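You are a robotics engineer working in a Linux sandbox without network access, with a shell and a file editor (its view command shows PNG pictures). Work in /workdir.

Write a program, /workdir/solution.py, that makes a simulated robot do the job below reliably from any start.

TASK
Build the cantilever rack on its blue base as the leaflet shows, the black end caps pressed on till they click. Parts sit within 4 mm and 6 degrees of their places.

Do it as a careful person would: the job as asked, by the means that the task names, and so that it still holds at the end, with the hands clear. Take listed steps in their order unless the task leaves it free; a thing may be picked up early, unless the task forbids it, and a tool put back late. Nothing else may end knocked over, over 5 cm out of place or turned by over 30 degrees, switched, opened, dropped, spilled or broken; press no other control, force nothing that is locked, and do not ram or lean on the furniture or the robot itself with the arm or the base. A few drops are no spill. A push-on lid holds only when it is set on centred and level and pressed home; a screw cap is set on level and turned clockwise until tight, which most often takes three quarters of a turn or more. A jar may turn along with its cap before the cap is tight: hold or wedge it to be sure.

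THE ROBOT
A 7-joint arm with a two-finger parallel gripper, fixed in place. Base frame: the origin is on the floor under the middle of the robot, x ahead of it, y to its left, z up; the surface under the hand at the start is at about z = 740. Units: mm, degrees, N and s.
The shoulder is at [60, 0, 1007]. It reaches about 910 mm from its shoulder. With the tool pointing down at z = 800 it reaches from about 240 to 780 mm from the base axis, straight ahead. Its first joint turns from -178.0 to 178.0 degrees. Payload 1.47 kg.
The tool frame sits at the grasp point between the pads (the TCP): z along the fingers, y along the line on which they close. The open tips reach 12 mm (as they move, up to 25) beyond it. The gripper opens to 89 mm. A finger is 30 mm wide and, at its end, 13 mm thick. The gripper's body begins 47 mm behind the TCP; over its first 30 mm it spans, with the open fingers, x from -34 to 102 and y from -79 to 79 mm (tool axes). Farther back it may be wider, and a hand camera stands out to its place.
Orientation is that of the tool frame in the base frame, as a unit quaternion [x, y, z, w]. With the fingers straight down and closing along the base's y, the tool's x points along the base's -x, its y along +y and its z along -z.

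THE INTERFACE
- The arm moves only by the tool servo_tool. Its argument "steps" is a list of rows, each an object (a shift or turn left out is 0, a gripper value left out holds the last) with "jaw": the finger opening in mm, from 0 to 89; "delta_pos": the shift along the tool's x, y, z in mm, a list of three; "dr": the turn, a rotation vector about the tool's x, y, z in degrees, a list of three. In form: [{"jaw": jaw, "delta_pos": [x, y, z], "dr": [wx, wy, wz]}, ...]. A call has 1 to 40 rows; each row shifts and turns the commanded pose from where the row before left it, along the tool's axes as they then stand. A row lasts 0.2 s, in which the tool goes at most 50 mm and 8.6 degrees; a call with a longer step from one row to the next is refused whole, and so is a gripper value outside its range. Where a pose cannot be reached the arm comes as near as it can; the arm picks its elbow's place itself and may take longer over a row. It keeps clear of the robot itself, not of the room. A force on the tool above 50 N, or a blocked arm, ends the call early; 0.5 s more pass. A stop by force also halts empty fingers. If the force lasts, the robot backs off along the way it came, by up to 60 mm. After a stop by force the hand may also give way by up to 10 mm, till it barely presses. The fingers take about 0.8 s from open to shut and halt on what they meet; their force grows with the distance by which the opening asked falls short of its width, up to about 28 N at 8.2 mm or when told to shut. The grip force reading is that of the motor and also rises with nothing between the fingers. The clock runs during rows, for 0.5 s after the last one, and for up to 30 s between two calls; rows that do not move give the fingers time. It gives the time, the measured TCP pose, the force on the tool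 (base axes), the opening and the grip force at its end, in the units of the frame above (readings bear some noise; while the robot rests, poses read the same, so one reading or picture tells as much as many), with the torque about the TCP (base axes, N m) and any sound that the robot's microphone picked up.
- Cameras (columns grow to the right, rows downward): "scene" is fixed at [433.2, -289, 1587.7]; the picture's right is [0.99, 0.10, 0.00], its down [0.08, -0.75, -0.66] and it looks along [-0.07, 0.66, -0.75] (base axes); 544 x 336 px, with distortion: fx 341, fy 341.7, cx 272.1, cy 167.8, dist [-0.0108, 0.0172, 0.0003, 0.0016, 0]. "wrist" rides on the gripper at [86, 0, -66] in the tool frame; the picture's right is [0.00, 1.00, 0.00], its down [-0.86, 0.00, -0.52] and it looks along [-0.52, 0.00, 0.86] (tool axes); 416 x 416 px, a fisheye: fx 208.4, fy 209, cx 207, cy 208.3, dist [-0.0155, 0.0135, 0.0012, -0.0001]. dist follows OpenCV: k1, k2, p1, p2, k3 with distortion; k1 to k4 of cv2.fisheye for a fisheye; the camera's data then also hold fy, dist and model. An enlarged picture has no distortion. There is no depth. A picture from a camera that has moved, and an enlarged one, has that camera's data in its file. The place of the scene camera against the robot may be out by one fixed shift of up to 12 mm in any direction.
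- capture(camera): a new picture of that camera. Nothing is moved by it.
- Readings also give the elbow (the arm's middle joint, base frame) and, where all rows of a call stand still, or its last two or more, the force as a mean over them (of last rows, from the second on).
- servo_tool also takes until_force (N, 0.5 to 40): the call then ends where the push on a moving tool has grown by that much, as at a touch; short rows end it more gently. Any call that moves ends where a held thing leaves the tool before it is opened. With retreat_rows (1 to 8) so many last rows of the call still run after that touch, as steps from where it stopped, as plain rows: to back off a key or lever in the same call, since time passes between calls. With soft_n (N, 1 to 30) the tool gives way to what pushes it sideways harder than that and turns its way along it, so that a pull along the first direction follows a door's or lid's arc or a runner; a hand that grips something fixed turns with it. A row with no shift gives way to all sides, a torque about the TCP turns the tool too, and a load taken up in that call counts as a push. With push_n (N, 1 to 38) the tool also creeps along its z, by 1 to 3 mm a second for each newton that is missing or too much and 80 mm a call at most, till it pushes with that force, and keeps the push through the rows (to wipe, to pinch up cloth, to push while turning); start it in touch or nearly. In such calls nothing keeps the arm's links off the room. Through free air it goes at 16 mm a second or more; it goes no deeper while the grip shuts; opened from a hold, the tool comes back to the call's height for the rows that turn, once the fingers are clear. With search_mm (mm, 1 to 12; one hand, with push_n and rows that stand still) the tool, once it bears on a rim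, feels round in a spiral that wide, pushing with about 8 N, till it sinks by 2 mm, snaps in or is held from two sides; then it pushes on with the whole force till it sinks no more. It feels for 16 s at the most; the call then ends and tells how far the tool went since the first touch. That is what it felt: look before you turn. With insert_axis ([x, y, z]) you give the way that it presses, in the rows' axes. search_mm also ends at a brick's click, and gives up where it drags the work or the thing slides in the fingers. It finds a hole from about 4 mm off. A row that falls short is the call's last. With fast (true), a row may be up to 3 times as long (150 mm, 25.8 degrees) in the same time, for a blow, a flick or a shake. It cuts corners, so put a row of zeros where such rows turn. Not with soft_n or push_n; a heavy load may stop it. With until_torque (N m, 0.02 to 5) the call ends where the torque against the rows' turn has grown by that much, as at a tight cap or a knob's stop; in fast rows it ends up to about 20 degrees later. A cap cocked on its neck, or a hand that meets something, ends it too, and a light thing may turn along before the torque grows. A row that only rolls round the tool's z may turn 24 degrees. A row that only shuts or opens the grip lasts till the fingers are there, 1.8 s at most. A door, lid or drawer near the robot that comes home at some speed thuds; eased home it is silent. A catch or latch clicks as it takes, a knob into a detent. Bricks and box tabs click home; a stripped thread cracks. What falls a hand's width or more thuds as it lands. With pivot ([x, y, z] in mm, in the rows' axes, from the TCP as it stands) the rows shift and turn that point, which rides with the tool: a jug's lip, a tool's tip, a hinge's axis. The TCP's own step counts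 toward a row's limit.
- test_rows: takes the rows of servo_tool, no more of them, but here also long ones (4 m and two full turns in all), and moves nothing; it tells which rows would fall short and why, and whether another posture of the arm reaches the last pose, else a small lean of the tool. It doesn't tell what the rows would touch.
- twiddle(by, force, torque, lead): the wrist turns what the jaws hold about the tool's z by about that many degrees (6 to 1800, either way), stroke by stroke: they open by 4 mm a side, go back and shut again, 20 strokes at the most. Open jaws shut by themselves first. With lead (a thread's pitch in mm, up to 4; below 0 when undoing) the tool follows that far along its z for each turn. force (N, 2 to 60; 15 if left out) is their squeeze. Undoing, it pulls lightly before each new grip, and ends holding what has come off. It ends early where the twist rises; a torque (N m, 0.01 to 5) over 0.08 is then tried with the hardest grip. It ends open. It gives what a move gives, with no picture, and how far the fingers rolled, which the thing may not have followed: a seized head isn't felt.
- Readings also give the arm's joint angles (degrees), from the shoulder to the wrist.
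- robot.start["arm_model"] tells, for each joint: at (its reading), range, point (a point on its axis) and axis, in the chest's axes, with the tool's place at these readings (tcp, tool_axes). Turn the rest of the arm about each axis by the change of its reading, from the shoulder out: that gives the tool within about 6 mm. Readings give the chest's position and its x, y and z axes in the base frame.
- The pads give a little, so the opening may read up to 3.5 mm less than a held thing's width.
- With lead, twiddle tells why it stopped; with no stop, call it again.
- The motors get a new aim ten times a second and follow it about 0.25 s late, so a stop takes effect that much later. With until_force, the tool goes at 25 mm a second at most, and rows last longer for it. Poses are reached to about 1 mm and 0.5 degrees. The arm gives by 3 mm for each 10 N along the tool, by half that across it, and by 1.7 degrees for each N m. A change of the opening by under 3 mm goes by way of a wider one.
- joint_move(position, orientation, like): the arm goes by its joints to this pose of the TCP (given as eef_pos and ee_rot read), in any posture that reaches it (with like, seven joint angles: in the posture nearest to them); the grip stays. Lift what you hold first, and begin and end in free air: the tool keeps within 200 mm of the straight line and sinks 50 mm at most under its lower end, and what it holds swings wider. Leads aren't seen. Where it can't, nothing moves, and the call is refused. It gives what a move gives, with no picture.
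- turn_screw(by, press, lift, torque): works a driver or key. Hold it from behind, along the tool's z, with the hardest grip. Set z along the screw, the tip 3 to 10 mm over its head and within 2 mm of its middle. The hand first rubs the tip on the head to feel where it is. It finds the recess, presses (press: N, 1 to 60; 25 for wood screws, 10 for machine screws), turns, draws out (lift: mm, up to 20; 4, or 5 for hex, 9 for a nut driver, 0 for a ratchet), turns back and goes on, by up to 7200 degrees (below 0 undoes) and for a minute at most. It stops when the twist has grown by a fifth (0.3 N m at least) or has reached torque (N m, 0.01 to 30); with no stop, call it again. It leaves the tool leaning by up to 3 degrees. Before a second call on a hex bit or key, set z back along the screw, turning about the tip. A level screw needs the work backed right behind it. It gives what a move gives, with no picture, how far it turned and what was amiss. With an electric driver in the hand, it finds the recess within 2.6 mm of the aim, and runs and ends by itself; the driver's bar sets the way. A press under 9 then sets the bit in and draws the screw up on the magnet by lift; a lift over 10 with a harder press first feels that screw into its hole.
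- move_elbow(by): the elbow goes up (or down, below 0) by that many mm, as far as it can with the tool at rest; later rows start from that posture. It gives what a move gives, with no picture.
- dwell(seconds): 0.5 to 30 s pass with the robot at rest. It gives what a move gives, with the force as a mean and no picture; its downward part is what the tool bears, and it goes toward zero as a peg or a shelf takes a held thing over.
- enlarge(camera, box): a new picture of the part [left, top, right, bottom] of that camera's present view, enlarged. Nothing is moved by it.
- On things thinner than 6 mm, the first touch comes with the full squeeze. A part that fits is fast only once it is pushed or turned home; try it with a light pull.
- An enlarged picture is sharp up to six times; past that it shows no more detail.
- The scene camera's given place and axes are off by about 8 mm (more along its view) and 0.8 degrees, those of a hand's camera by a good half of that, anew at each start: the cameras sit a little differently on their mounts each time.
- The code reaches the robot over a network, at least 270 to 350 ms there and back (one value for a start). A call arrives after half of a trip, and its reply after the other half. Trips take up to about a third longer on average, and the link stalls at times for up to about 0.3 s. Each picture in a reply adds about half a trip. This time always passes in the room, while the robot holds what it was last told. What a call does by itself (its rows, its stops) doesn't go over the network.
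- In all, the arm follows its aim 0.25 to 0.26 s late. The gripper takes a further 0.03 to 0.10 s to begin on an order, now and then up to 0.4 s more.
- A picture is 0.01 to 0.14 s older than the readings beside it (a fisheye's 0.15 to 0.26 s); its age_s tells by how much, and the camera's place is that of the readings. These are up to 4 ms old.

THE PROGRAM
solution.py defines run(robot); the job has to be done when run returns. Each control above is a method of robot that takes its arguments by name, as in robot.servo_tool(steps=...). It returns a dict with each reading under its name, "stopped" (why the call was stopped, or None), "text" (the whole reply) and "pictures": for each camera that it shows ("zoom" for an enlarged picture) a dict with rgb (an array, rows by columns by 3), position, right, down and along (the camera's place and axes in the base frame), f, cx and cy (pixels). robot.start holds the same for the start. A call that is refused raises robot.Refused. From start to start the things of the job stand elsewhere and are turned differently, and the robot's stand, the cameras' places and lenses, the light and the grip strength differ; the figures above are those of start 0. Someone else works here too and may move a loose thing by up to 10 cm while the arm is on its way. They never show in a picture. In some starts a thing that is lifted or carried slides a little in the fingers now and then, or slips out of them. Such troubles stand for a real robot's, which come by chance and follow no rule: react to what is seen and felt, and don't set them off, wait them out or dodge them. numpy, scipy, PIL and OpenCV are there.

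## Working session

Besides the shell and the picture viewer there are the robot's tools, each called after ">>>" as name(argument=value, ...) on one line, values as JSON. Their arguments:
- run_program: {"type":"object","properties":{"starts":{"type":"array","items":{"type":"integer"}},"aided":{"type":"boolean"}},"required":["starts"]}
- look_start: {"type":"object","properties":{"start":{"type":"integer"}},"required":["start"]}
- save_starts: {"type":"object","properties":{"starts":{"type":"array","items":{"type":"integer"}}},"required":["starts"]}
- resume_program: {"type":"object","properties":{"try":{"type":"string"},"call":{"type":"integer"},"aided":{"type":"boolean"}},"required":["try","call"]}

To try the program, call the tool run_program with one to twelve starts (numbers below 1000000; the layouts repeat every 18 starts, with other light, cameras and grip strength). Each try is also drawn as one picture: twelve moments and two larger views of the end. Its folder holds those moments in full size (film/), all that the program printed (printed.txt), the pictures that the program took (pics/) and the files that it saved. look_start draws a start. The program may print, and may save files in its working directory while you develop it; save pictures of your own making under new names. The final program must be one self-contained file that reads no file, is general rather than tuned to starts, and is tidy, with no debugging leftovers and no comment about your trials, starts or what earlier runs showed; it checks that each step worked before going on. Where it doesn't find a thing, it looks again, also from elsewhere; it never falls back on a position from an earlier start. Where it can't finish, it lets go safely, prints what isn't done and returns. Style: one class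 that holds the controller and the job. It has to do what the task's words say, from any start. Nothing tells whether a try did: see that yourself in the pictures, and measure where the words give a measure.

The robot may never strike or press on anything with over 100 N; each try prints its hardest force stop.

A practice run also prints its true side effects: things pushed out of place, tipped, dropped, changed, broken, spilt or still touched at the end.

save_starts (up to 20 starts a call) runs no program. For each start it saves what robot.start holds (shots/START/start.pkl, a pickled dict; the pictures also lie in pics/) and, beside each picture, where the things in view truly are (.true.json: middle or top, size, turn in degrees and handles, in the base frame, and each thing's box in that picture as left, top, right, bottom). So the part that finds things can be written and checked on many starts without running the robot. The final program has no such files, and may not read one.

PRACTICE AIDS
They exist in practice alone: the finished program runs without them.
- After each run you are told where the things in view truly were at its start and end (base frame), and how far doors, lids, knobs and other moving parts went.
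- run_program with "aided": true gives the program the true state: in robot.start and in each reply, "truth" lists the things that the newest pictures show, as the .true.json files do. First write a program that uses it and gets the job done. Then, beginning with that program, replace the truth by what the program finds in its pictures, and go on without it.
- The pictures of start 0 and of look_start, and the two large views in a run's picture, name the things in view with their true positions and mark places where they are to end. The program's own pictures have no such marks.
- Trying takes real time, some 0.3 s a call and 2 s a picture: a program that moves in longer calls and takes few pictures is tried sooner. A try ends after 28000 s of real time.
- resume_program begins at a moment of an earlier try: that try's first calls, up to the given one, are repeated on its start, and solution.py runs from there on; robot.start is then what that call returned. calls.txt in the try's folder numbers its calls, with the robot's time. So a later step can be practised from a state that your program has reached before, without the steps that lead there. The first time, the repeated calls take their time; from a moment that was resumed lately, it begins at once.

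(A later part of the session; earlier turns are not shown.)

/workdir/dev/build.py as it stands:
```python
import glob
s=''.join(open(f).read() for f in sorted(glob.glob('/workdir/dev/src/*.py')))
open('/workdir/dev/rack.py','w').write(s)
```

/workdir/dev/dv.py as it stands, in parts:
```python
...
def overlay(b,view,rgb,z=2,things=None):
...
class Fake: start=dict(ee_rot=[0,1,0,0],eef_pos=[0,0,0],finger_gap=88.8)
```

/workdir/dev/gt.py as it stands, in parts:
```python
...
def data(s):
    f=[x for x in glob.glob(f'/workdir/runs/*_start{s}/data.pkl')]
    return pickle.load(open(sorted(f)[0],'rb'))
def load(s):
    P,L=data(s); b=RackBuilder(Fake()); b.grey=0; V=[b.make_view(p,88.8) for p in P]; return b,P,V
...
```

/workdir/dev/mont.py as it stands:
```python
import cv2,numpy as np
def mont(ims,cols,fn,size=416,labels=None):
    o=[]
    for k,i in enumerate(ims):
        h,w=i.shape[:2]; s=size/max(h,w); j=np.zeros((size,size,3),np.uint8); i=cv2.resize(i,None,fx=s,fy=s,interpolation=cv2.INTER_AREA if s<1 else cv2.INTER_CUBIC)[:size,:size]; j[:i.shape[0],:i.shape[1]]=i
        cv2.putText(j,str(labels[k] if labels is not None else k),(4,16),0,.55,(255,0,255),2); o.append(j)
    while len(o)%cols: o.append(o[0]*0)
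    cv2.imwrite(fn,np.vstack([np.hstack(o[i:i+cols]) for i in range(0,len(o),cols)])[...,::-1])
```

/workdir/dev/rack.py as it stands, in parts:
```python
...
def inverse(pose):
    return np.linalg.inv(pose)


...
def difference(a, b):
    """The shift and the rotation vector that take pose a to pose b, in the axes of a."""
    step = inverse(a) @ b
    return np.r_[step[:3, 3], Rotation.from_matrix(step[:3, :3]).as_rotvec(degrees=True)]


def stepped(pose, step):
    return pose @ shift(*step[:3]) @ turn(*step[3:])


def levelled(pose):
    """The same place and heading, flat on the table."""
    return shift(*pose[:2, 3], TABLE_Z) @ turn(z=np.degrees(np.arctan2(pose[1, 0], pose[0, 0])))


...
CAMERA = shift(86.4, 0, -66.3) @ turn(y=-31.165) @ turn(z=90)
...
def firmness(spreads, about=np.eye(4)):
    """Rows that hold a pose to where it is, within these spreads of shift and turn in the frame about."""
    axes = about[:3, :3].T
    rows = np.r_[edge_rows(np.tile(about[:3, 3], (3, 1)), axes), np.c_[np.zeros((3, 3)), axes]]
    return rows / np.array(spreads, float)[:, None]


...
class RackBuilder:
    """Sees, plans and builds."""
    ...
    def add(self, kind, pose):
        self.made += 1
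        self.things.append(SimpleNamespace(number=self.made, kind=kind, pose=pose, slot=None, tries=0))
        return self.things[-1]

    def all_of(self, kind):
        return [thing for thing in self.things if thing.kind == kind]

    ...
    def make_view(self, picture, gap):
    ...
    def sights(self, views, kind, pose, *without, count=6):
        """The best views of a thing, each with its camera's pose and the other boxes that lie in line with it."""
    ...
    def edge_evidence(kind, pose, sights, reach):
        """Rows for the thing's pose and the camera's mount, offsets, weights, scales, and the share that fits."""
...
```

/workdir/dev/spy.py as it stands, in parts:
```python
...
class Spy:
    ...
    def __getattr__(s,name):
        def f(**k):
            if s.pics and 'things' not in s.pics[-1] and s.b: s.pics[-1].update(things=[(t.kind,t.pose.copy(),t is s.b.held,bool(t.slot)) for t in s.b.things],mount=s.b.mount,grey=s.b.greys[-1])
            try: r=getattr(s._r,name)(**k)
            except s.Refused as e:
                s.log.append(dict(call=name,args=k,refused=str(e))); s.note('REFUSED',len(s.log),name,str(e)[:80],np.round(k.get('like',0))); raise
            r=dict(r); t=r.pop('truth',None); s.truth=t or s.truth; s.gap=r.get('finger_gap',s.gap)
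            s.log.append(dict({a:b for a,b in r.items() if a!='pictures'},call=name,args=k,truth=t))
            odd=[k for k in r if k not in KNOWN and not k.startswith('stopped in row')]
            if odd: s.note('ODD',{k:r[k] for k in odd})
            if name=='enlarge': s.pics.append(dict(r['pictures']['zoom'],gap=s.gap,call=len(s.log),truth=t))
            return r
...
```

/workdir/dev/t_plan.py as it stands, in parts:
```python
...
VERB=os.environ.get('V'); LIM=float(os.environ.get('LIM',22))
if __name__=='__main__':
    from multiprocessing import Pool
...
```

```bash
cd /workdir/dev; sed -i "s/odd=\[k for k in r if k not in KNOWN and not k.startswith('stopped in row')\]/odd=[k for k in r if k not in KNOWN and not k.startswith('stopped in row') and 'of its own' not in k]/" spy.py; grep -v -e ' rack ' -e ODD ../runs/016_start74/log.txt | cut -c1-190 | head -70; python3 - <<'E'
import pickle
P,L=pickle.load(open('/workdir/runs/016_start74/data.pkl','rb'))
print(len(P),len(L)); print(P[8].keys()); print(P[8]['truth'][:3]); print(L[P[8]['call']-1].keys())
E
```

```text
13 23s mount [ 4.1  6.6  6.   0.1 -0.3  0.1]
13 23s plan upright 2.1 [594.9  84.1 860. ] [ 0.   0.  87.2] [ 0.  0. -1.] [   9.   14.    0.  102.   -0.   63. -114.]
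22 39s confirm upright [-0.1  0.3 -0.7  0.3  0.2 -0. ] 0.79 [1.  0.9]
23 42s trim 0 [ 0.2 -0.   0.4] [-0.2  0.4 -0. ]
24 44s took [-0.2  0.2 -0.4 -0.2  0.4 -0. ] 24.6 23.9
28 53s grip upright [-3.   1.   4.3  0.1  0.7  0.3] 0.55
28 53s regrip upright [-3.   1.   4.3  0.1  0.7  0.3] 0.6
28 54s plan upright 0.0 [430.8 346.3 882.1] [-1.1  3.4 90.9] [ 0. -0. -1.] [ 43.   8.  -0. 105.  -0.  67.  -2.]
32 64s grip upright [-1.2  0.1 -0.2  0.   0.5 -0.2] 0.52
32 65s regrip upright [-1.2  0.1 -0.2  0.   0.5 -0.2] 0.57
35 71s trim 2 [-0.2 -0.2 -0.1] [-0.1  0.2  0.1]
36 74s in [ 1.4  1.4 17.5  0.1 -0.   0.1] [-1.6 -1.  -2.2] [ 0.1 -0.1 -0.1] stopped in row 10: 
37 79s search [ 2.5 -1.3  8.8 -0.5  0.5 -0. ] stopped in row 3: it sank and bears again, or is held from two sides; the commanded pose is now the measured one
41 86s plan upright 8.2 [487.1 172.  784.9] [ 0.   7.7 12. ] [-0.  -1.  -0.3] [ 21.  10.   0. 142.  28.  17. -67.]
49 97s confirm upright [-0.8 -0.6  0.1  0.2 -0.1 -6. ] 0.75 [0.9 1. ]
52 102s trim 2 [ 0.3 -0.5  0.8] [ 0.1 -0.2  0.2]
53 103s took [-0.1  0.5 -0.9  0.1 -0.2  0.2] 24.9 23.4
57 111s grip upright [ 0.2  0.4  0.4 -0.   0.4  0.2] 0.69
57 111s plan upright 6.8 [564. 102. 860.] [-0.4  7.2 11.9] [-0.  -1.  -0.3] [-15.  41.  -0.  96.  61.  96.  37.]
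61 122s grip upright [ 0.4  0.2 -0.8  0.  -0.5 -0.1] 0.54
61 122s regrip upright [ 0.4  0.2 -0.8  0.  -0.5 -0.1] 0.59
63 127s down [-0.9 -0.3  0.4  0.1 -0.3  0.1] [ 0.3 -0.4 -4.2]
65 130s plan upright 2.1 [564.8 102.5 860. ] [ 0.   0.  87.2] [ 0.  0. -1.] [ 11.  10.   0. 109.   0.  62.  90.]
76 144s confirm upright [ 0.7  1.4  0.6  0.   0.2 -1. ] 0.67 [0.8 0.9]
79 148s trim 2 [0.5 0.  0.1] [ 0.1 -0.1  0.1]
80 150s took [ 0.1 -0.5 -0.1  0.1 -0.1  0.1] 24.8 24.2
84 157s grip upright [-3.6  0.9  1.4  0.4  0.7  0.2] 0.51
84 158s regrip upright [-3.6  0.9  1.4  0.4  0.7  0.2] 0.56
84 158s plan upright 0.0 [303.7 473.8 882. ] [-1.   3.7 88.5] [ 0. -0. -1.] [ 63.  13.   0. 100.  -0.  68.  18.]
88 167s grip upright [-1.2  0.5  5.2  0.2  0.1  0.2] 0.54
88 167s regrip upright [-1.2  0.5  5.2  0.2  0.1  0.2] 0.59
89 169s trim 0 [-0.6 -0.   0.2] [ 0.1 -0.   0.2]
90 174s in [ 0.3 -0.5  8.2  0.1  0.  -0.2] [-0.3  1.3 -3.4] [ 0.1 -0.1 -0.1] stopped in row 12: 
91 180s search [ 0.7 -3.9 -6.4 -1.3 -0.3 -0.3] stopped in row 3: it sank and bears again, or is held from two sides; the commanded pose is now the measured one
95 187s plan tie 17.7 [466.1 509.2 762.1] [-35.8   0.   33.8] [ 0.  0. -1.] [ 54.  50.  -0.  71.   0.  59. -59.]
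103 199s confirm tie [ 0.2 -0.6  0.5 -2.6 -0.1 -0.2] 0.89 [1.  0.9]
105 204s STUCK the fingers met something on their way to the tie
105 204s plan tie 7.9 [465.9 508.6 762.6] [-35.8   0.   33.8] [ 0.  0. -1.] [ 54.  50.  -0.  70.   1.  62. -81.]
112 213s confirm tie [-0.3 -1.2 -0.8 -3.6 -0.  -0. ] 0.85 [0.9 1. ]
114 217s trim 1 [ 0.7  0.1 -0.5] [ 0.3 -0.2 -0.1]
115 218s took [-0.4  0.6  0.5  0.3 -0.2 -0.1] 15.3 23.8
119 226s grip tie [-1.2  0.7  0.1 -0.1 -0.2  0.1] 0.67
119 227s plan tie 4.4 [381.7 424.5 816.5] [-37.3  -0.7  34.4] [-0. -0. -1.] [ 57.  21.  -0. 110.   1.  49. -79.]
122 233s grip tie [-1.3 -0.1  0.1 -0.   0.1  0. ] 0.58
123 235s trim 0 [-0.6 -0.4 -0.2] [-0.  -0.1 -0. ]
124 237s in [ 1.1  0.6 21.5  0.2 -0.1 -0. ] [ 0.6 -0.3 -0.4] [ 0.  0. -0.] stopped in row 5:  
125 244s search [ 1.4  1.2 -1.1  0.  -0.4 -0. ] stopped in row 3: it sank and bears again, or is held from two sides; the commanded pose is now the measured one
129 251s plan tie 17.4 [660.9 376.3 746.9] [ 0.  20.8 13. ] [-0. -1.  0.] [31. 61.  0. 57.  1. 62. 62.]
136 260s confirm tie [-0.3  0.1  0.7  0.5 -0.2  0.3] 0.83 [1. 1.]
138 264s trim 1 [ 0.3 -0.6 -0.3] [-0.2  0.1  0.1]
139 265s took [ 0.6  0.4  0.3 -0.2  0.1  0.1] 15.4 23.9
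143 272s grip tie [-1.1  0.7  0.   0.1 -0.1  0.1] 0.72
143 277s plan tie 14.8 [654. -42. 840.] [ 0.5 21.1 12.3] [-0. -1.  0.] [ 22.  45.  -0. 108. -93.  88. 153.]
147 291s grip tie [ 0.3 -0.   0.1  0.2 -0.1 -0. ] 0.69
149 294s down [-0.4  0.9 -0.6  0.1  0.  -0. ] [ 0.2 -0.5  0.5]
151 297s plan tie 4.6 [654.2 -40.9 840. ] [ 4.1  0.  37.1] [-0.3  0.  -1. ] [-20.  23.   0. 133. 126.  59.  20.]
159 310s confirm tie [-1.8  0.6 -1.8 -0.8 -0.   0.1] 0.85 [0.9 1. ]
162 314s trim 2 [-0.  -0.4 -0.7] [-0.1  0.1 -0.2]
163 316s took [ 0.7 -0.4  0.  -0.1  0.1 -0.2] 15.1 24.0
167 323s grip tie [-1.7  0.9 -2.1 -0.1 -1.2 -0.3] 0.72
167 324s plan tie 0.1 [381.7 424.6 916.5] [ 2.9 -0.9 35.3] [-0.3 -0.  -1. ] [ 46.  12.  -0. 106.  18.  63. -97.]
171 336s grip tie [-1.  -0.1  1.4 -0.   1.4  0.2] 0.71
174 341s trim 2 [-0.3 -0.2 -0.4] [ 0.4 -0.1  0.2]
175 345s in [ 0.3 -0.2 -0.7  0.6  0.1  0.2] [1.4 2.1 2.4] [ 0.1 -0.  -0. ] None 
179 351s plan arm 4.4 [ 78.9 649.4 750.1] [ 0.   2.  34.6] [-0.   0.3 -1. ] [  59.   41.   30.  106.  -75.   18. -117.]
187 363s confirm arm [-1.  -0.4 -0.9  0.5  1.6 -0.5] 0.91 [1. 1.]
189 367s trim 1 [ 0.4 -0.2  0.1] [ 0.2 -0.   0.4]
190 368s took [ 0.1 -0.4 -0.1  0.2 -0.   0.4] 20.0 24.3
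194 376s grip arm [-2.8  0.8  0.5  0.  -0.2  0.1] 0.72
194 377s plan arm 1.1 [259.7 430.  799.1] [ 0.8 -0.7 34.3] [-0.   0.3 -1. ] [  66.    6.    0.  139.  -14.   22. -147.]
46 250
dict_keys(['position', 'right', 'down', 'along', 'f', 'cx', 'cy', 'age_s', 'rgb', 'gap', 'call', 'truth', 'things', 'mount', 'grey'])
[{'name': 'blue rack base', 'centre': [332.0, 375.0, 771.0], 'size': [212.0, 160.0, 62.0], 'yaw': -45.0, 'tilt': 0, 'foot_top_z': [740.0, 802.0]}, {'name': 'blue upright', 'centre': [487.0, 172.0, 785.0], 'size': [25.0, 46.0, 240.0], 'yaw': -29.0, 'tilt': 90, 'foot_top_z': [762.0, 808.0]}, {'name': 'blue upright', 'centre': [431.0, 347.0, 882.0], 'size': [25.0, 46.0, 240.0], 'yaw': -45.0, 'tilt': 0, 'foot_top_z': [762.0, 1002.0]}]
dict_keys(['stopped', 'text', '1.87 times; it has an f, cx and cy of its own', 'call', 'args', 'truth'])
```

```bash
cd /workdir/dev; python3 build.py; cat > t6.py <<'E'
from dv import *
def loadrun(r):
    P,L=pickle.load(open(f'/workdir/runs/{r}/data.pkl','rb')); b=RackBuilder(Fake()); V=[b.make_view(p,p['gap']) for p in P]; return b,P,V,L
def setworld(b,p):
    b.things=[]; b.held=None
    for k,pose,h,sl in p['things']:
        t=b.add(k,pose); t.slot=sl or None
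        if h: b.held=t
def bundle(b,P,V,kinds=('base',),it=(3,2,2,1.5,1.5)):
    # static things: group by pose
    G={}
    for p,v in zip(P,V):
        if 'things' not in p: continue
        for k,pose,h,sl in p['things']:
            if h or k not in kinds: continue
            for key in G:
                if key[0]==k and np.abs(difference(G[key]['pose'],pose)[:3]).max()<(20 if k=='base' else 3): G[key]['v'].append((p,v)); break
            else: G[(k,len(G))]=dict(pose=pose,v=[(p,v)])
    G[[k for k in G if k[0]=='base'][0]]['pose']=[t[1] for t in P[-2]['things'] if t[0]=='base'][0]
    for reach in it:
        H=np.diag(1/np.array([5,5,9,.5,.5,.5])**2); g=-H@difference(CAMERA,b.mount); back=[]
        for (k,_),d in G.items():
            S=[]
            for p,v in d['v']:
                setworld(b,p); me=min(b.all_of(k),key=lambda t:np.linalg.norm(t.pose[:3,3]-d['pose'][:3,3]))
                S+=b.sights([v],k,d['pose'],me)
            T,sh=b.edge_evidence(k,d['pose'],S,reach)
            if sh<.5 or len(T)<50: continue
            w=T[:,13]/(1+(T[:,12]/T[:,14])**2); A=T[:,:12]; N=A.T@(A*w[:,None]); r=A.T@(T[:,12]*w); N[:6,:6]+=np.eye(6)*.01
            K=np.linalg.inv(N[:6,:6]); H+=N[6:,6:]-N[6:,:6]@K@N[:6,6:]; g+=r[6:]-N[6:,:6]@K@r[:6]; back.append((d,K,r[:6],N[:6,6:]))
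        s=np.linalg.solve(H,g); b.mount=stepped(b.mount,s)
        for d,K,r,C in back: d['pose']=stepped(d['pose'],K@(r-C@s))
    print(kinds,difference(CAMERA,b.mount),np.sqrt(np.diag(np.linalg.inv(H))),len(back)); return G
if __name__=='__main__':
  for r in sys.argv[1:]:
    b,P,V,L=loadrun(r); b.mount=P[-2]['mount']; print(r,difference(CAMERA,b.mount))
    G=bundle(b,P,V); d=list(G.values())[0]; print(d['pose'][:3,3],difference(levelled(d['pose']),d['pose']),P[0]['truth'][0]['centre'])
    bundle(b,P,V,('base','upright','tie','arm','pin'))
E
export OMP_NUM_THREADS=1 OPENBLAS_NUM_THREADS=1; (python3 t6.py 016_start74 016_start81 > /tmp/o1 2>&1 &  python3 t6.py 016_start86 016_start90 > /tmp/o2 2>&1; wait); cat /tmp/o1 /tmp/o2
```

```text
016_start74 [ 4.12  6.58  5.98  0.06 -0.29  0.13]
('base',) [ 3.19  6.97  5.55  0.07 -0.13  0.12] [0.15 0.22 0.16 0.03 0.03 0.02] 1
[331.72 374.74 740.45] [-0.    0.    0.45 -0.12 -0.01 -0.  ] [332.0, 375.0, 771.0]
('base', 'upright', 'tie', 'arm', 'pin') [ 3.11  6.79  5.63  0.04 -0.12  0.12] [0.04 0.05 0.04 0.01 0.01 0.01] 22
016_start81 [ 4.61 -0.16  0.11  0.28  0.16  0.13]
('base',) [ 4.04 -0.44  0.13  0.23  0.24  0.16] [0.71 0.78 0.29 0.12 0.11 0.05] 1
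[312.57 279.85 740.31] [ 0.    0.    0.31 -0.18  0.06  0.  ] [312.0, 279.0, 771.0]
('base', 'upright', 'tie', 'arm', 'pin') [ 4.52 -0.59 -0.16  0.2   0.13  0.23] [0.22 0.25 0.16 0.03 0.04 0.03] 13
016_start86 [-1.01  1.17 -6.58 -0.02  0.15 -0.01]
('base',) [-1.3   0.57 -6.95 -0.15  0.22  0.02] [0.14 0.2  0.15 0.03 0.02 0.02] 1
[332.05 304.76 740.65] [-0.    0.    0.65 -0.02 -0.12 -0.  ] [332.0, 305.0, 771.0]
('base', 'upright', 'tie', 'arm', 'pin') [-1.12  0.48 -6.52 -0.14  0.16  0.02] [0.05 0.07 0.06 0.01 0.01 0.01] 22
016_start90 [ 3.43  3.69 -7.66 -0.45 -0.13 -0.28]
('base',) [ 3.66  4.22 -7.55 -0.38 -0.13 -0.54] [0.16 0.17 0.1  0.03 0.03 0.02] 1
[262.76 374.7  740.14] [-0.   -0.    0.14 -0.   -0.01 -0.  ] [262.0, 375.0, 771.0]
('base', 'upright', 'tie', 'arm', 'pin') [ 3.42  4.18 -7.54 -0.37 -0.08 -0.52] [0.04 0.06 0.04 0.01 0.01 0.01] 20
```

```bash
cd /workdir/dev; cat mont.py; cat > t7.py <<'E'
from t6 import *
b,P,V,L=loadrun('016_start74'); b.mount=stepped(CAMERA,np.array([3.11,6.79,5.63,0.04,-0.12,0.12]))
ims=[]
for p,v in zip(P,V):
    if 'things' not in p: continue
    setworld(b,p)
    if not b.held: continue
    t=b.held; tr=min([x for x in p['truth'] if x['name'].endswith(t.kind)],key=lambda x:np.linalg.norm(x['centre']-t.pose[:3,3]))
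    S=b.sights([v],t.kind,t.pose,t); grip=inverse(v.tool)@t.pose
    pose,sh=b.fit(t.kind,t.pose,S,(4,3,2,1.5,1.5),firmness((10,10,10,5,6,5),inverse(grip)))
    R=v.tool[:3,:3]
    print(p['call'],t.kind,'old-truth',(t.pose[:3,3]-tr['centre'])@R,'free-truth',(pose[:3,3]-tr['centre'])@R,round(sh,2),'y',(inverse(v.tool)@pose)[:3,3], int(p['f']))
    t.pose=pose
    if p['call'] in (28,32,119,194,57,171): ims.append(overlay(b,v,p['rgb'],1.5,[t]))
cv2.imwrite('/tmp/m.png',np.vstack([np.hstack(ims[:3]),np.hstack(ims[3:6])])[...,::-1])
E
python3 t7.py
```

```text
import cv2,numpy as np
def mont(ims,cols,fn,size=416,labels=None):
    o=[]
    for k,i in enumerate(ims):
        h,w=i.shape[:2]; s=size/max(h,w); j=np.zeros((size,size,3),np.uint8); i=cv2.resize(i,None,fx=s,fy=s,interpolation=cv2.INTER_AREA if s<1 else cv2.INTER_CUBIC)[:size,:size]; j[:i.shape[0],:i.shape[1]]=i
        cv2.putText(j,str(labels[k] if labels is not None else k),(4,16),0,.55,(255,0,255),2); o.append(j)
    while len(o)%cols: o.append(o[0]*0)
    cv2.imwrite(fn,np.vstack([np.hstack(o[i:i+cols]) for i in range(0,len(o),cols)])[...,::-1])
28 upright old-truth [-1.62  0.63  4.91] free-truth [-1.94  0.22  5.15] 0.62 y [-1.99  0.57 91.25] 297
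32 upright old-truth [-1.76  0.06  4.26] free-truth [-1.89  0.17  3.91] 0.53 y [-2.25  1.15 90.47] 282
57 upright old-truth [ 0.18 -0.04  0.74] free-truth [ 0.16 -0.55  0.32] 0.67 y [ 9.64 -0.08  9.61] 97
61 upright old-truth [-0.49  0.35  0.9 ] free-truth [-0.53 -0.27  0.51] 0.65 y [10.03 -0.04  8.88] 97
84 upright old-truth [-1.47  0.89  0.92] free-truth [-1.67  0.68  0.61] 0.62 y [-2.96  0.16 88.23] 287
88 upright old-truth [-2.78  0.02  5.77] free-truth [-4.01 -0.67  8.69] 0.57 y [-4.97 -0.18 96.71] 284
119 tie old-truth [-0.53  0.58  1.28] free-truth [-0.59 -0.02  0.82] 0.86 y [-37.62   0.09  33.66] 216
122 tie old-truth [-1.6   0.46  1.45] free-truth [-1.34 -0.1   1.01] 0.89 y [-38.59   0.08  33.84] 229
143 tie old-truth [-0.24  0.81  1.01] free-truth [-0.26  0.08  0.65] 0.88 y [ -0.48 -13.1   20.73] 142
147 tie old-truth [0.74 1.51 0.45] free-truth [0.82 0.74 0.21] 0.75 y [ -0.16 -13.19  20.93] 142
167 tie old-truth [ 0.18  2.09 -0.36] free-truth [-0.08  1.2   0.29] 0.81 y [-7.32  0.05 35.35] 189
171 tie old-truth [0.56 1.24 1.11] free-truth [0.53 0.41 1.29] 0.83 y [-7.59  0.02 36.41] 188
194 arm old-truth [-1.33  0.81  1.16] free-truth [-1.38  0.14  0.75] 0.83 y [ 8.03  0.15 32.91] 334
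198 arm old-truth [-0.89  1.68  1.01] free-truth [-0.92  1.01  0.6 ] 0.79 y [ 8.11  0.19 32.71] 355
220 arm old-truth [-0.81  1.24  0.83] free-truth [-0.84  0.57  0.43] 0.86 y [ 7.23  0.06 19.02] 272
225 arm old-truth [ 0.19 -0.13  0.37] free-truth [ 0.16 -0.84 -0.04] 0.89 y [ 7.02  0.01 19.17] 311
245 arm old-truth [-0.84 -0.42  1.71] free-truth [-0.97 -1.23  1.55] 0.71 y [-19.98  -0.16  10.29] 322
```

View /tmp/m.png

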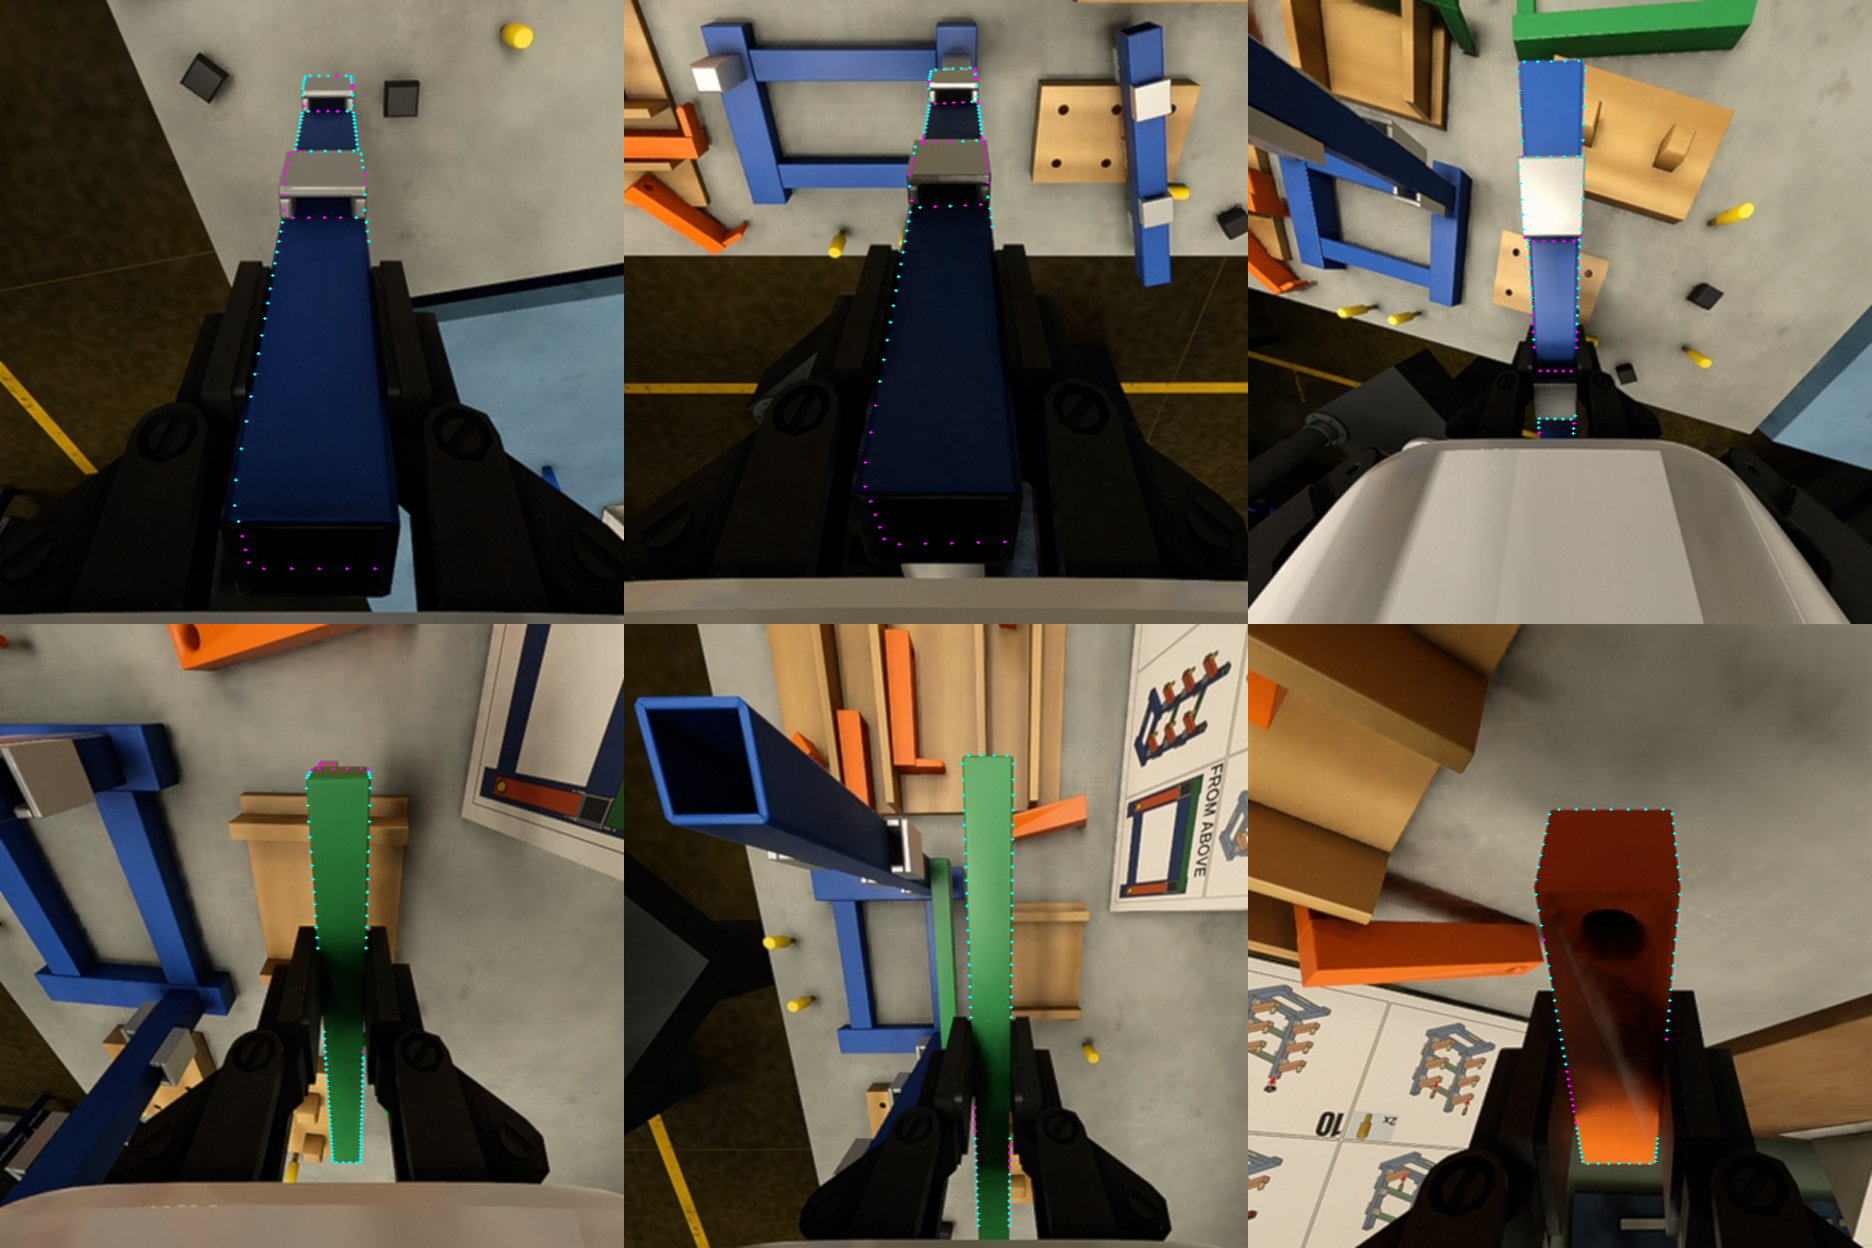

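```bash
cd /workdir/dev; grep -v -e ' rack ' -e ODD -e trim ../runs/016_start90/log.txt | cut -c1-170 | tail -32; python3 - <<'E'
import pickle,numpy as np
P,L=pickle.load(open('/workdir/runs/016_start90/data.pkl','rb'))
for i,l in enumerate(L[-9:]):
    print(len(L)-8+i,l['call'],l.get('time'),l.get('eef_pos'),l.get('finger_gap'),l.get('gripper_force'),l.get('force'),l.get('stopped'))
print(L[-1]['text'])
E
```

```text
88 165s in [-0.   0.2 -1.2  0.1  0.3 -0.1] [-1.6 -1.6  4.5] [-0.2 -0.1  0.1] None 
92 173s plan tie 12.9 [568.9 476.8 747.7] [17.9 20.8 13. ] [-0. -1.  0.] [44. 56.  0. 66. -1. 59.  0.]
100 185s confirm tie [-2.  -0.3 -0.3 -1.7 -0.5 -0.4] 0.87 [1. 1.]
102 188s took [ 0.2  0.4  0.6 -0.  -0.1  0.1] 15.1 28.0
106 196s grip tie [-0.2 -0.4  0.7 -0.3 -0.2  0.2] 0.69
106 198s plan tie 10.9 [654.   78.  747.5] [18.  22.  12.5] [-0. -1.  0.] [  6.  36.  -0. 101.   1.  43. -62.]
110 208s grip tie [ 0.  -0.1 -0.1 -0.2 -0.1  0. ] 0.77
112 212s down [-0.2  0.  -0.4  0.1  0.2 -0. ] [ 0.7  0.3 -0.2]
114 214s plan tie 7.9 [654.5  78.1 747.5] [12. 22. 13.] [-0.9 -0.5 -0. ] [ -10.   40.    0.  109.   83.   58. -143.]
121 225s confirm tie [ 0.5 -0.2 -0.   2.6  0.3 -0. ] 0.85 [1. 1.]
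125 231s took [ 0.1  0.6  0.3  0.  -0.1  0.3] 15.3 27.7
129 237s grip tie [ 0.7 -0.2  0.6  0.1  0.1 -0. ] 0.83
129 238s plan tie 2.4 [315.7 421.2 916.5] [13.2 21.8 12.8] [-0.9 -0.5 -0. ] [ 31.  53.   0.  76.  62. 120. -47.]
132 247s grip tie [-1.   0.2 -2.   0.3  1.3 -0.2] 0.44
132 247s regrip tie [-2.1  0.1 -0.5  0.2  1.7 -0.2] 0.51
136 255s in [-0.9  0.1 24.3 -0.4 -0.3  0.2] [-0.3 -1.1  0.4] [ 0.  0. -0.] stopped in row 4:  
137 264s search [-1.7 -0.2 19.3 -2.  -3.9 -0.5] stopped in row 3: it sank and bears again, or is held from two sides; the commanded pose is now the measured one
141 271s plan arm 1.9 [136.8 703.6 773.1] [  0.  -10.   34.6] [-0.   0.3 -1. ] [  83.   55.    0.   62.    2.   59. -151.]
149 284s confirm arm [-0.2  0.8 -0.3  0.1  2.5 -0.1] 0.88 [1. 1.]
152 288s took [ 0.2  0.6 -0.2  0.4  0.1 -0. ] 20.1 28.0
156 295s grip arm [-0.9 -0.1  0.5  0.4 -0.5  0.1] 0.85
156 296s plan arm 0.1 [194.4 434.3 799. ] [ -0.  -10.6  34.8] [-0.   0.3 -1. ] [  75.    2.    0.  143.  -20.   23. -129.]
160 305s grip arm [ 0.1  0.  -0.3  0.3 -0.3  0.1] 0.68
162 311s in [ 0.3  0.6  0.2  0.2 -0.1  0. ] [1.1 0.1 1.5] [ 0.1 -0.1 -0. ] stopped in row 10: 
166 317s plan arm 5.1 [-12.2 468.8 746. ] [ 0.   2.  34.6] [-0.   0.3 -1. ] [ 68.  29.  30. 115.  -8.  52.  38.]
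174 328s confirm arm [  -1.1   -1.7   25.6 -179.6    0.1   -0.9] 0.77 [1.  0.9]
174 328s plan arm 5.2 [ 21.9 568.3 774.1] [ 0.   2.  34.6] [-0.   0.3 -1. ] [ 71.  31.  30. 108. -42.  46. -82.]
181 338s confirm arm [ 0.3  1.  -0.7  0.  -0.6 -0.1] 0.83 [1. 1.]
186 345s took [-0.6  0.6  1.4  0.2 -0.3 -0. ] 19.8 28.3
190 351s grip arm [-0.4 -0.2  0.1  0.1  0.   0.1] 0.75
190 352s plan arm 3.0 [313.3 299.1 799.1] [-0.2  0.7 35.8] [-0.   0.3 -1. ] [  78.   -9.  -30.  156.  -19.   18. -156.]
191 355s STUCK the move was stopped (the held thing left the tool; the commanded pose is now the measured one)
183 servo_tool 332.6 [24.2, 570.5, 808.3] 44.3 0.0 [0.6, -0.2, 0.3] None
184 servo_tool 333.9 [23.0, 570.2, 808.2] 44.3 0.0 [0.6, 0.0, 0.9] None
185 servo_tool 335.3 [23.6, 568.7, 809.2] 44.3 0.0 [0.4, -0.1, -0.4] None
186 servo_tool 336.8 [23.6, 569.3, 809.1] 19.8 28.3 [0.3, 1.4, 1.3] None
187 servo_tool 339.0 [24.6, 568.9, 833.2] 19.8 28.2 [1.1, -0.6, -1.4] None
188 servo_tool 340.7 [23.5, 569.4, 878.6] 19.8 28.0 [-0.5, -0.5, -0.5] None
189 dwell 342.1 [23.5, 569.4, 878.2] 19.8 27.7 [-0.5, 0.2, -0.6] None
190 enlarge None None None None None None
191 joint_move 345.8 [252.4, 389.0, 1173.7] 0.0 22.5 [6.4, -2.0, 3.8] the held thing left the tool; the commanded pose is now the measured one
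time: 345.8
eef_pos: [252.4, 389.0, 1173.7]
ee_rot: [-0.294, 0.946, 0.049, 0.127]
force: [6.4, -2.0, 3.8]
moment: [0.24, 0.6, 0.17]
finger_gap: 0.0
gripper_force: 22.5
joint angles: [90.2, -18.2, -17.4, 104.7, -14.4, 80.0, -140.7]
elbow: [75.5, -44.7, 1300.9]
chest position: [0.6, -1.5, 1007.1]
chest axes: [[1.0, -0.0005, -0.0006], [0.0005, 1.0, 0.001], [0.0006, -0.001, 1.0]]
stopped: the held thing left the tool; the commanded pose is now the measured one
```

```bash
cd /workdir/dev; export OMP_NUM_THREADS=1; grep -v -e ' rack ' -e ODD -e trim ../runs/016_start86/log.txt | cut -c1-150 | grep -A12 -m1 'plan tie'; cat > show.py <<'E'
from t6 import *
def show(items,fn='/tmp/m.png',cols=3,size=520):
    ims=[];lab=[]
    for r,calls in items:
        P,L=pickle.load(open(glob.glob(f'/workdir/runs/*{r}/data.pkl')[-1],'rb')); b=RackBuilder(Fake())
        for c in calls:
            p=min(P,key=lambda p:abs(p['call']-c)); q=p if 'things' in p else P[-2]; b.greys=[q['grey']]; v=b.make_view(p,p['gap']); b.mount=q['mount']; setworld(b,q)
            ims.append(overlay(b,v,p['rgb'],1.5)); lab.append('%s %d'%(r,p['call']))
    mont(ims,min(cols,len(ims)),fn,size,lab)
if __name__=='__main__':
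    show([(a.split(':')[0],list(map(int,a.split(':')[1].split(',')))) for a in sys.argv[1:]])
E
python3 - <<'E'
import pickle
for s in (86,74):
    P,L=pickle.load(open(f'/workdir/runs/016_start{s}/data.pkl','rb')); print([p['call'] for p in P])
E
```

```text
64 133s plan tie 17.2 [459.7 386.3 769.5] [-35.8   0.   33.8] [ 0.  0. -1.] [  49.   44.    0.   79.   -4.   77. -100.]
72 144s confirm tie [ 0.6 -1.6  1.  -2.8 -0.1 -0. ] 0.7 [0.9 0.9]
74 148s took [ 0.2  0.6 -0.3 -0.1  0.1 -0. ] 0.0 20.3
76 150s STUCK the fingers shut at 0 mm on the tie
76 151s plan tie 18.7 [459.4 384.7 770.8] [-35.8   0.   33.8] [ 0.  0. -1.] [ 50.  47.   0.  74.  -4.  82. -99.]
83 160s confirm tie [ 0.2 -6.6 -0.7 -0.2  0.  -0.1] 0.71 [0.9 0.9]
83 162s plan tie 18.7 [456.3 378.8 770.5] [-35.8   0.   33.8] [ 0.  0. -1.] [ 49.  46.   0.  76.  -4.  81. -99.]
90 173s confirm tie [-0.1  0.  -0.   0.5 -0.1  0. ] 0.74 [0.9 0.9]
93 178s took [-0.1 -0.6 -0.  -0.1 -0.1  0. ] 0.3 19.9
95 181s STUCK the fingers shut at 0 mm on the tie
95 182s plan tie 20.2 [456.2 378.9 770.4] [-35.8   0.   33.8] [ 0.  0. -1.] [ 49.  45.   0.  77.  -4.  80. -99.]
102 192s confirm tie [ 0.6 -5.3 -0.2 -0.3 -0.2  2.9] 0.78 [0.9 0.9]
102 193s plan tie 20.2 [454.2 373.9 770.5] [-35.8   0.   33.8] [ 0.  0. -1.] [  50.   44.    0.   80.   -5.   79. -101.]
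[4, 7, 10, 13, 17, 21, 27, 31, 39, 44, 48, 54, 57, 64, 69, 72, 80, 83, 87, 90, 99, 102, 106, 109, 118, 121, 125, 128, 137, 140, 144, 147, 155, 159, 168, 172, 179, 183, 189, 193, 202, 206, 213, 217, 225, 230, 234, 241, 245, 251, 256, 259, 266]
[4, 7, 10, 13, 18, 22, 28, 32, 41, 46, 49, 57, 61, 72, 76, 84, 88, 95, 100, 103, 109, 112, 119, 122, 129, 133, 136, 143, 147, 156, 159, 167, 171, 179, 184, 187, 194, 198, 205, 209, 213, 220, 225, 233, 238, 245]
```

```bash
cd /workdir/dev; export OMP_NUM_THREADS=1; python3 show.py 016_start86:69,72,87 016_start74:100,103 016_start90:132
```

```text
(no output)
```

View /tmp/m.png

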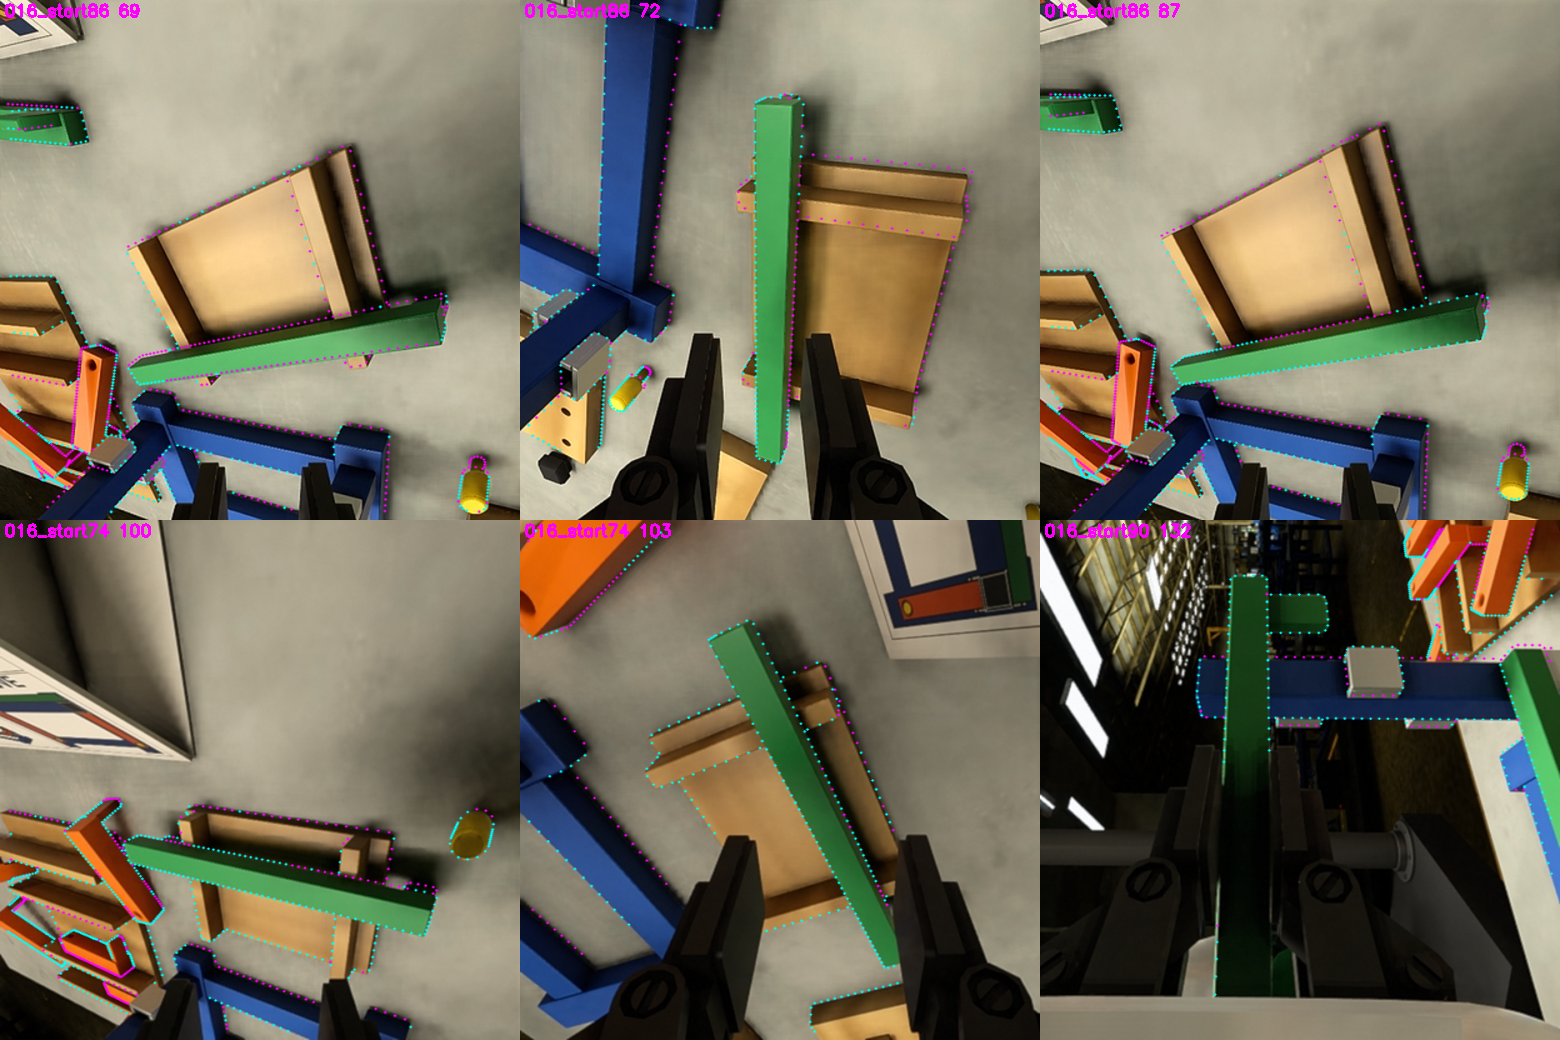

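```bash
cd /workdir/dev; export OMP_NUM_THREADS=1 OPENBLAS_NUM_THREADS=1; cat lay.py; cat t2.py; (LIM=26 timeout 570 python3 t_plan.py $(seq 45 62) 2>&1 | sort -V | cut -c1-330)
```

```text
from gt import *
def draw(things,sz=520):
    im=np.full((sz,sz,3),200,np.uint8)
    pts=np.array([p[:2,3] for k,p in things if k!='leaflet']); az=azimuth(np.r_[pts.mean(0),0]); R=turn(z=-az)@shift(-60)
    def px(P):
        q=moved(R,P); return np.c_[sz/2-q[:,1]*sz/1250,sz*.9-q[:,0]*sz/1250]
    B=[(p@bx,c) for k,p in things for bx,c in zip(SHAPES[k].boxes,SHAPES[k].colours)]+[(POLE,OTHER),(COLUMN,OTHER)]
    for bx,c in sorted(B,key=lambda x:moved(x[0],CORNERS)[:,2].max()):
        cv2.fillConvexPoly(im,cv2.convexHull((px(moved(bx,CORNERS))*8).astype(np.int32)),PAL[c].tolist() if c else (120,120,120),cv2.LINE_AA,3)
    for r in (300,500,700,850): cv2.circle(im,(sz//2,int(sz*.9)),int(r*sz/1250),(150,150,150),1)
    return im,az
if __name__=='__main__':
    ims=[];L=[]
    for s in range(45,63):
        th=pickle.load(open(f'gt/{s}.pkl','rb'))[0]; im,az=draw(th); ims.append(im[100:]); L.append('L%d az %d'%(s%18,az))
    o=[cv2.putText(i.copy(),l,(5,20),0,.6,(255,0,255),2) for i,l in zip(ims,L)]
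    cv2.imwrite('/tmp/lay.png',np.vstack([np.hstack(o[i:i+4]+[o[0]*0]*(4-len(o[i:i+4]))) for i in range(0,18,4)])[...,::-1])
from t_plan import *
def why(b,t):
    kind=t.kind; G=GRASPS[kind]; solid=np.concatenate([b.obstacles(t),[GROUND]]); res=[]
    for site in b.sources(t):
        T=site.pose@G.poses; f=clearance(T[:,None]@fingers(G.width+PLAY),solid,5)>1.2; h=f&(clearance(T[:,None]@HAND,solid,5)>2)
        ik=h.copy(); ik[h]=np.isfinite(postures(T[h])[1]) if h.any() else []
        c=b.access(kind,[site]*len(T),G.poses)[0]
        res.append((f.sum(),h.sum(),ik.sum(),np.isfinite(c).sum()))
    return np.array(res)
def picture(b,t,R=130,sz=260):
    im=np.full((sz,sz,3),200,np.uint8); M=turn(z=-azimuth(t.pose[:3,3]))@shift(*-t.pose[:3,3])
    B=[(x.pose@bx,c) for x in b.things for bx,c in zip(SHAPES[x.kind].boxes,SHAPES[x.kind].colours)]+[(POLE,OTHER)]
    for bx,c in sorted(B,key=lambda x:moved(x[0],CORNERS)[:,2].max()):
        q=moved(M@bx,CORNERS); u=cv2.convexHull((np.c_[sz/2-q[:,1]*sz/2/R,sz/2-q[:,0]*sz/2/R]*8).astype(np.int32))
        cv2.fillConvexPoly(im,u,PAL[c].tolist() if c else (120,120,120),cv2.LINE_AA,3); cv2.polylines(im,[u],True,(60,60,60),1,cv2.LINE_AA,3)
    return im
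def job(s):
    b=tabled(s); out=[]
    for kind in PARTS:
        # earlier kinds are taken away
        for t in b.loose(kind):
            if t.pose[2,3]>900 or radius(t.pose[:3,3])>950: continue
            r=why(b,t)
            if r[:,3].sum()<4: out.append((picture(b,t),'L%d r%d %s'%(s%18,radius(t.pose[:3,3]),r.sum(0).tolist()))); print(out[-1][1],kind,t.pose[:3,3].round(),t.pose[2,:3],flush=True)
        if kind in('upright','tie'): b.things=[x for x in b.things if x.kind!=kind]
    return out
if __name__=='__main__':
    from multiprocessing import Pool
    with Pool(2) as p: o=sum(p.map(job,range(45,63),1),[])
    mont([a for a,b in o],6,'/tmp/m.png',260,[b for a,b in o])
L0 12s regrasps 1  
L1 15s regrasps 2  
L2 26s regrasps 4  
L3 39s regrasps 6  tie:[28] 6° 75° | 74° 15°; arm:[30] 30° 60° | 29° 60° | 59° 29°
L4 29s regrasps 3  tie:[31] 22° 75° | 89° 0°; tie:[30] 20° 89° | 74° 15°
L5 18s regrasps 0  pin: FAIL(18,12)[471 675 759]
L6 24s regrasps 2  pin: FAIL(18,12)[626 612 747]
L7 27s regrasps 2  arm: FAIL(7,1)[519 676 750]
L8 49s regrasps 2  upr: FAIL(7,1)[610 192 764]; arm: FAIL(14,2)[688 598 750]; arm: FAIL(7,1)[554 378 753]; pin: FAIL(18,12)[537 343 746]
L9 32s regrasps 4  
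L10 20s regrasps 1  
L11 15s regrasps 1  
L12 35s regrasps 4  tie:[27] 12° 90° | 75° 15°; arm: FAIL(7,1)[-148  537  758]; cap: FAIL(0,2)[0 0 0]
L13 21s regrasps 1  pin: FAIL(18,12)[446 660 759]
L14 20s regrasps 2  
L15 12s regrasps 1  
L16 46s regrasps 8  tie:[28] 23° 75° | 90° 0°; arm:[35] 19° 0° | 29° 60° | 59° 29°; cap: FAIL(8,2)[429 703 749]
L17 21s regrasps 4  arm:[27] 74° 14° | 30° 59° | 44° 44°
{'upright': 842, 'tie': 1184, 'arm': 1332, 'pin': 186, 'cap': 118}
```

```bash
cd /workdir/dev; export OMP_NUM_THREADS=1; python3 lay.py; python3 -c "
import cv2; i=cv2.imread('/tmp/lay.png'); print(i.shape); cv2.imwrite('/tmp/lay.png',cv2.resize(i,None,fx=.85,fy=.85,interpolation=cv2.INTER_AREA))"
```

```text
(2100, 2080, 3)
```

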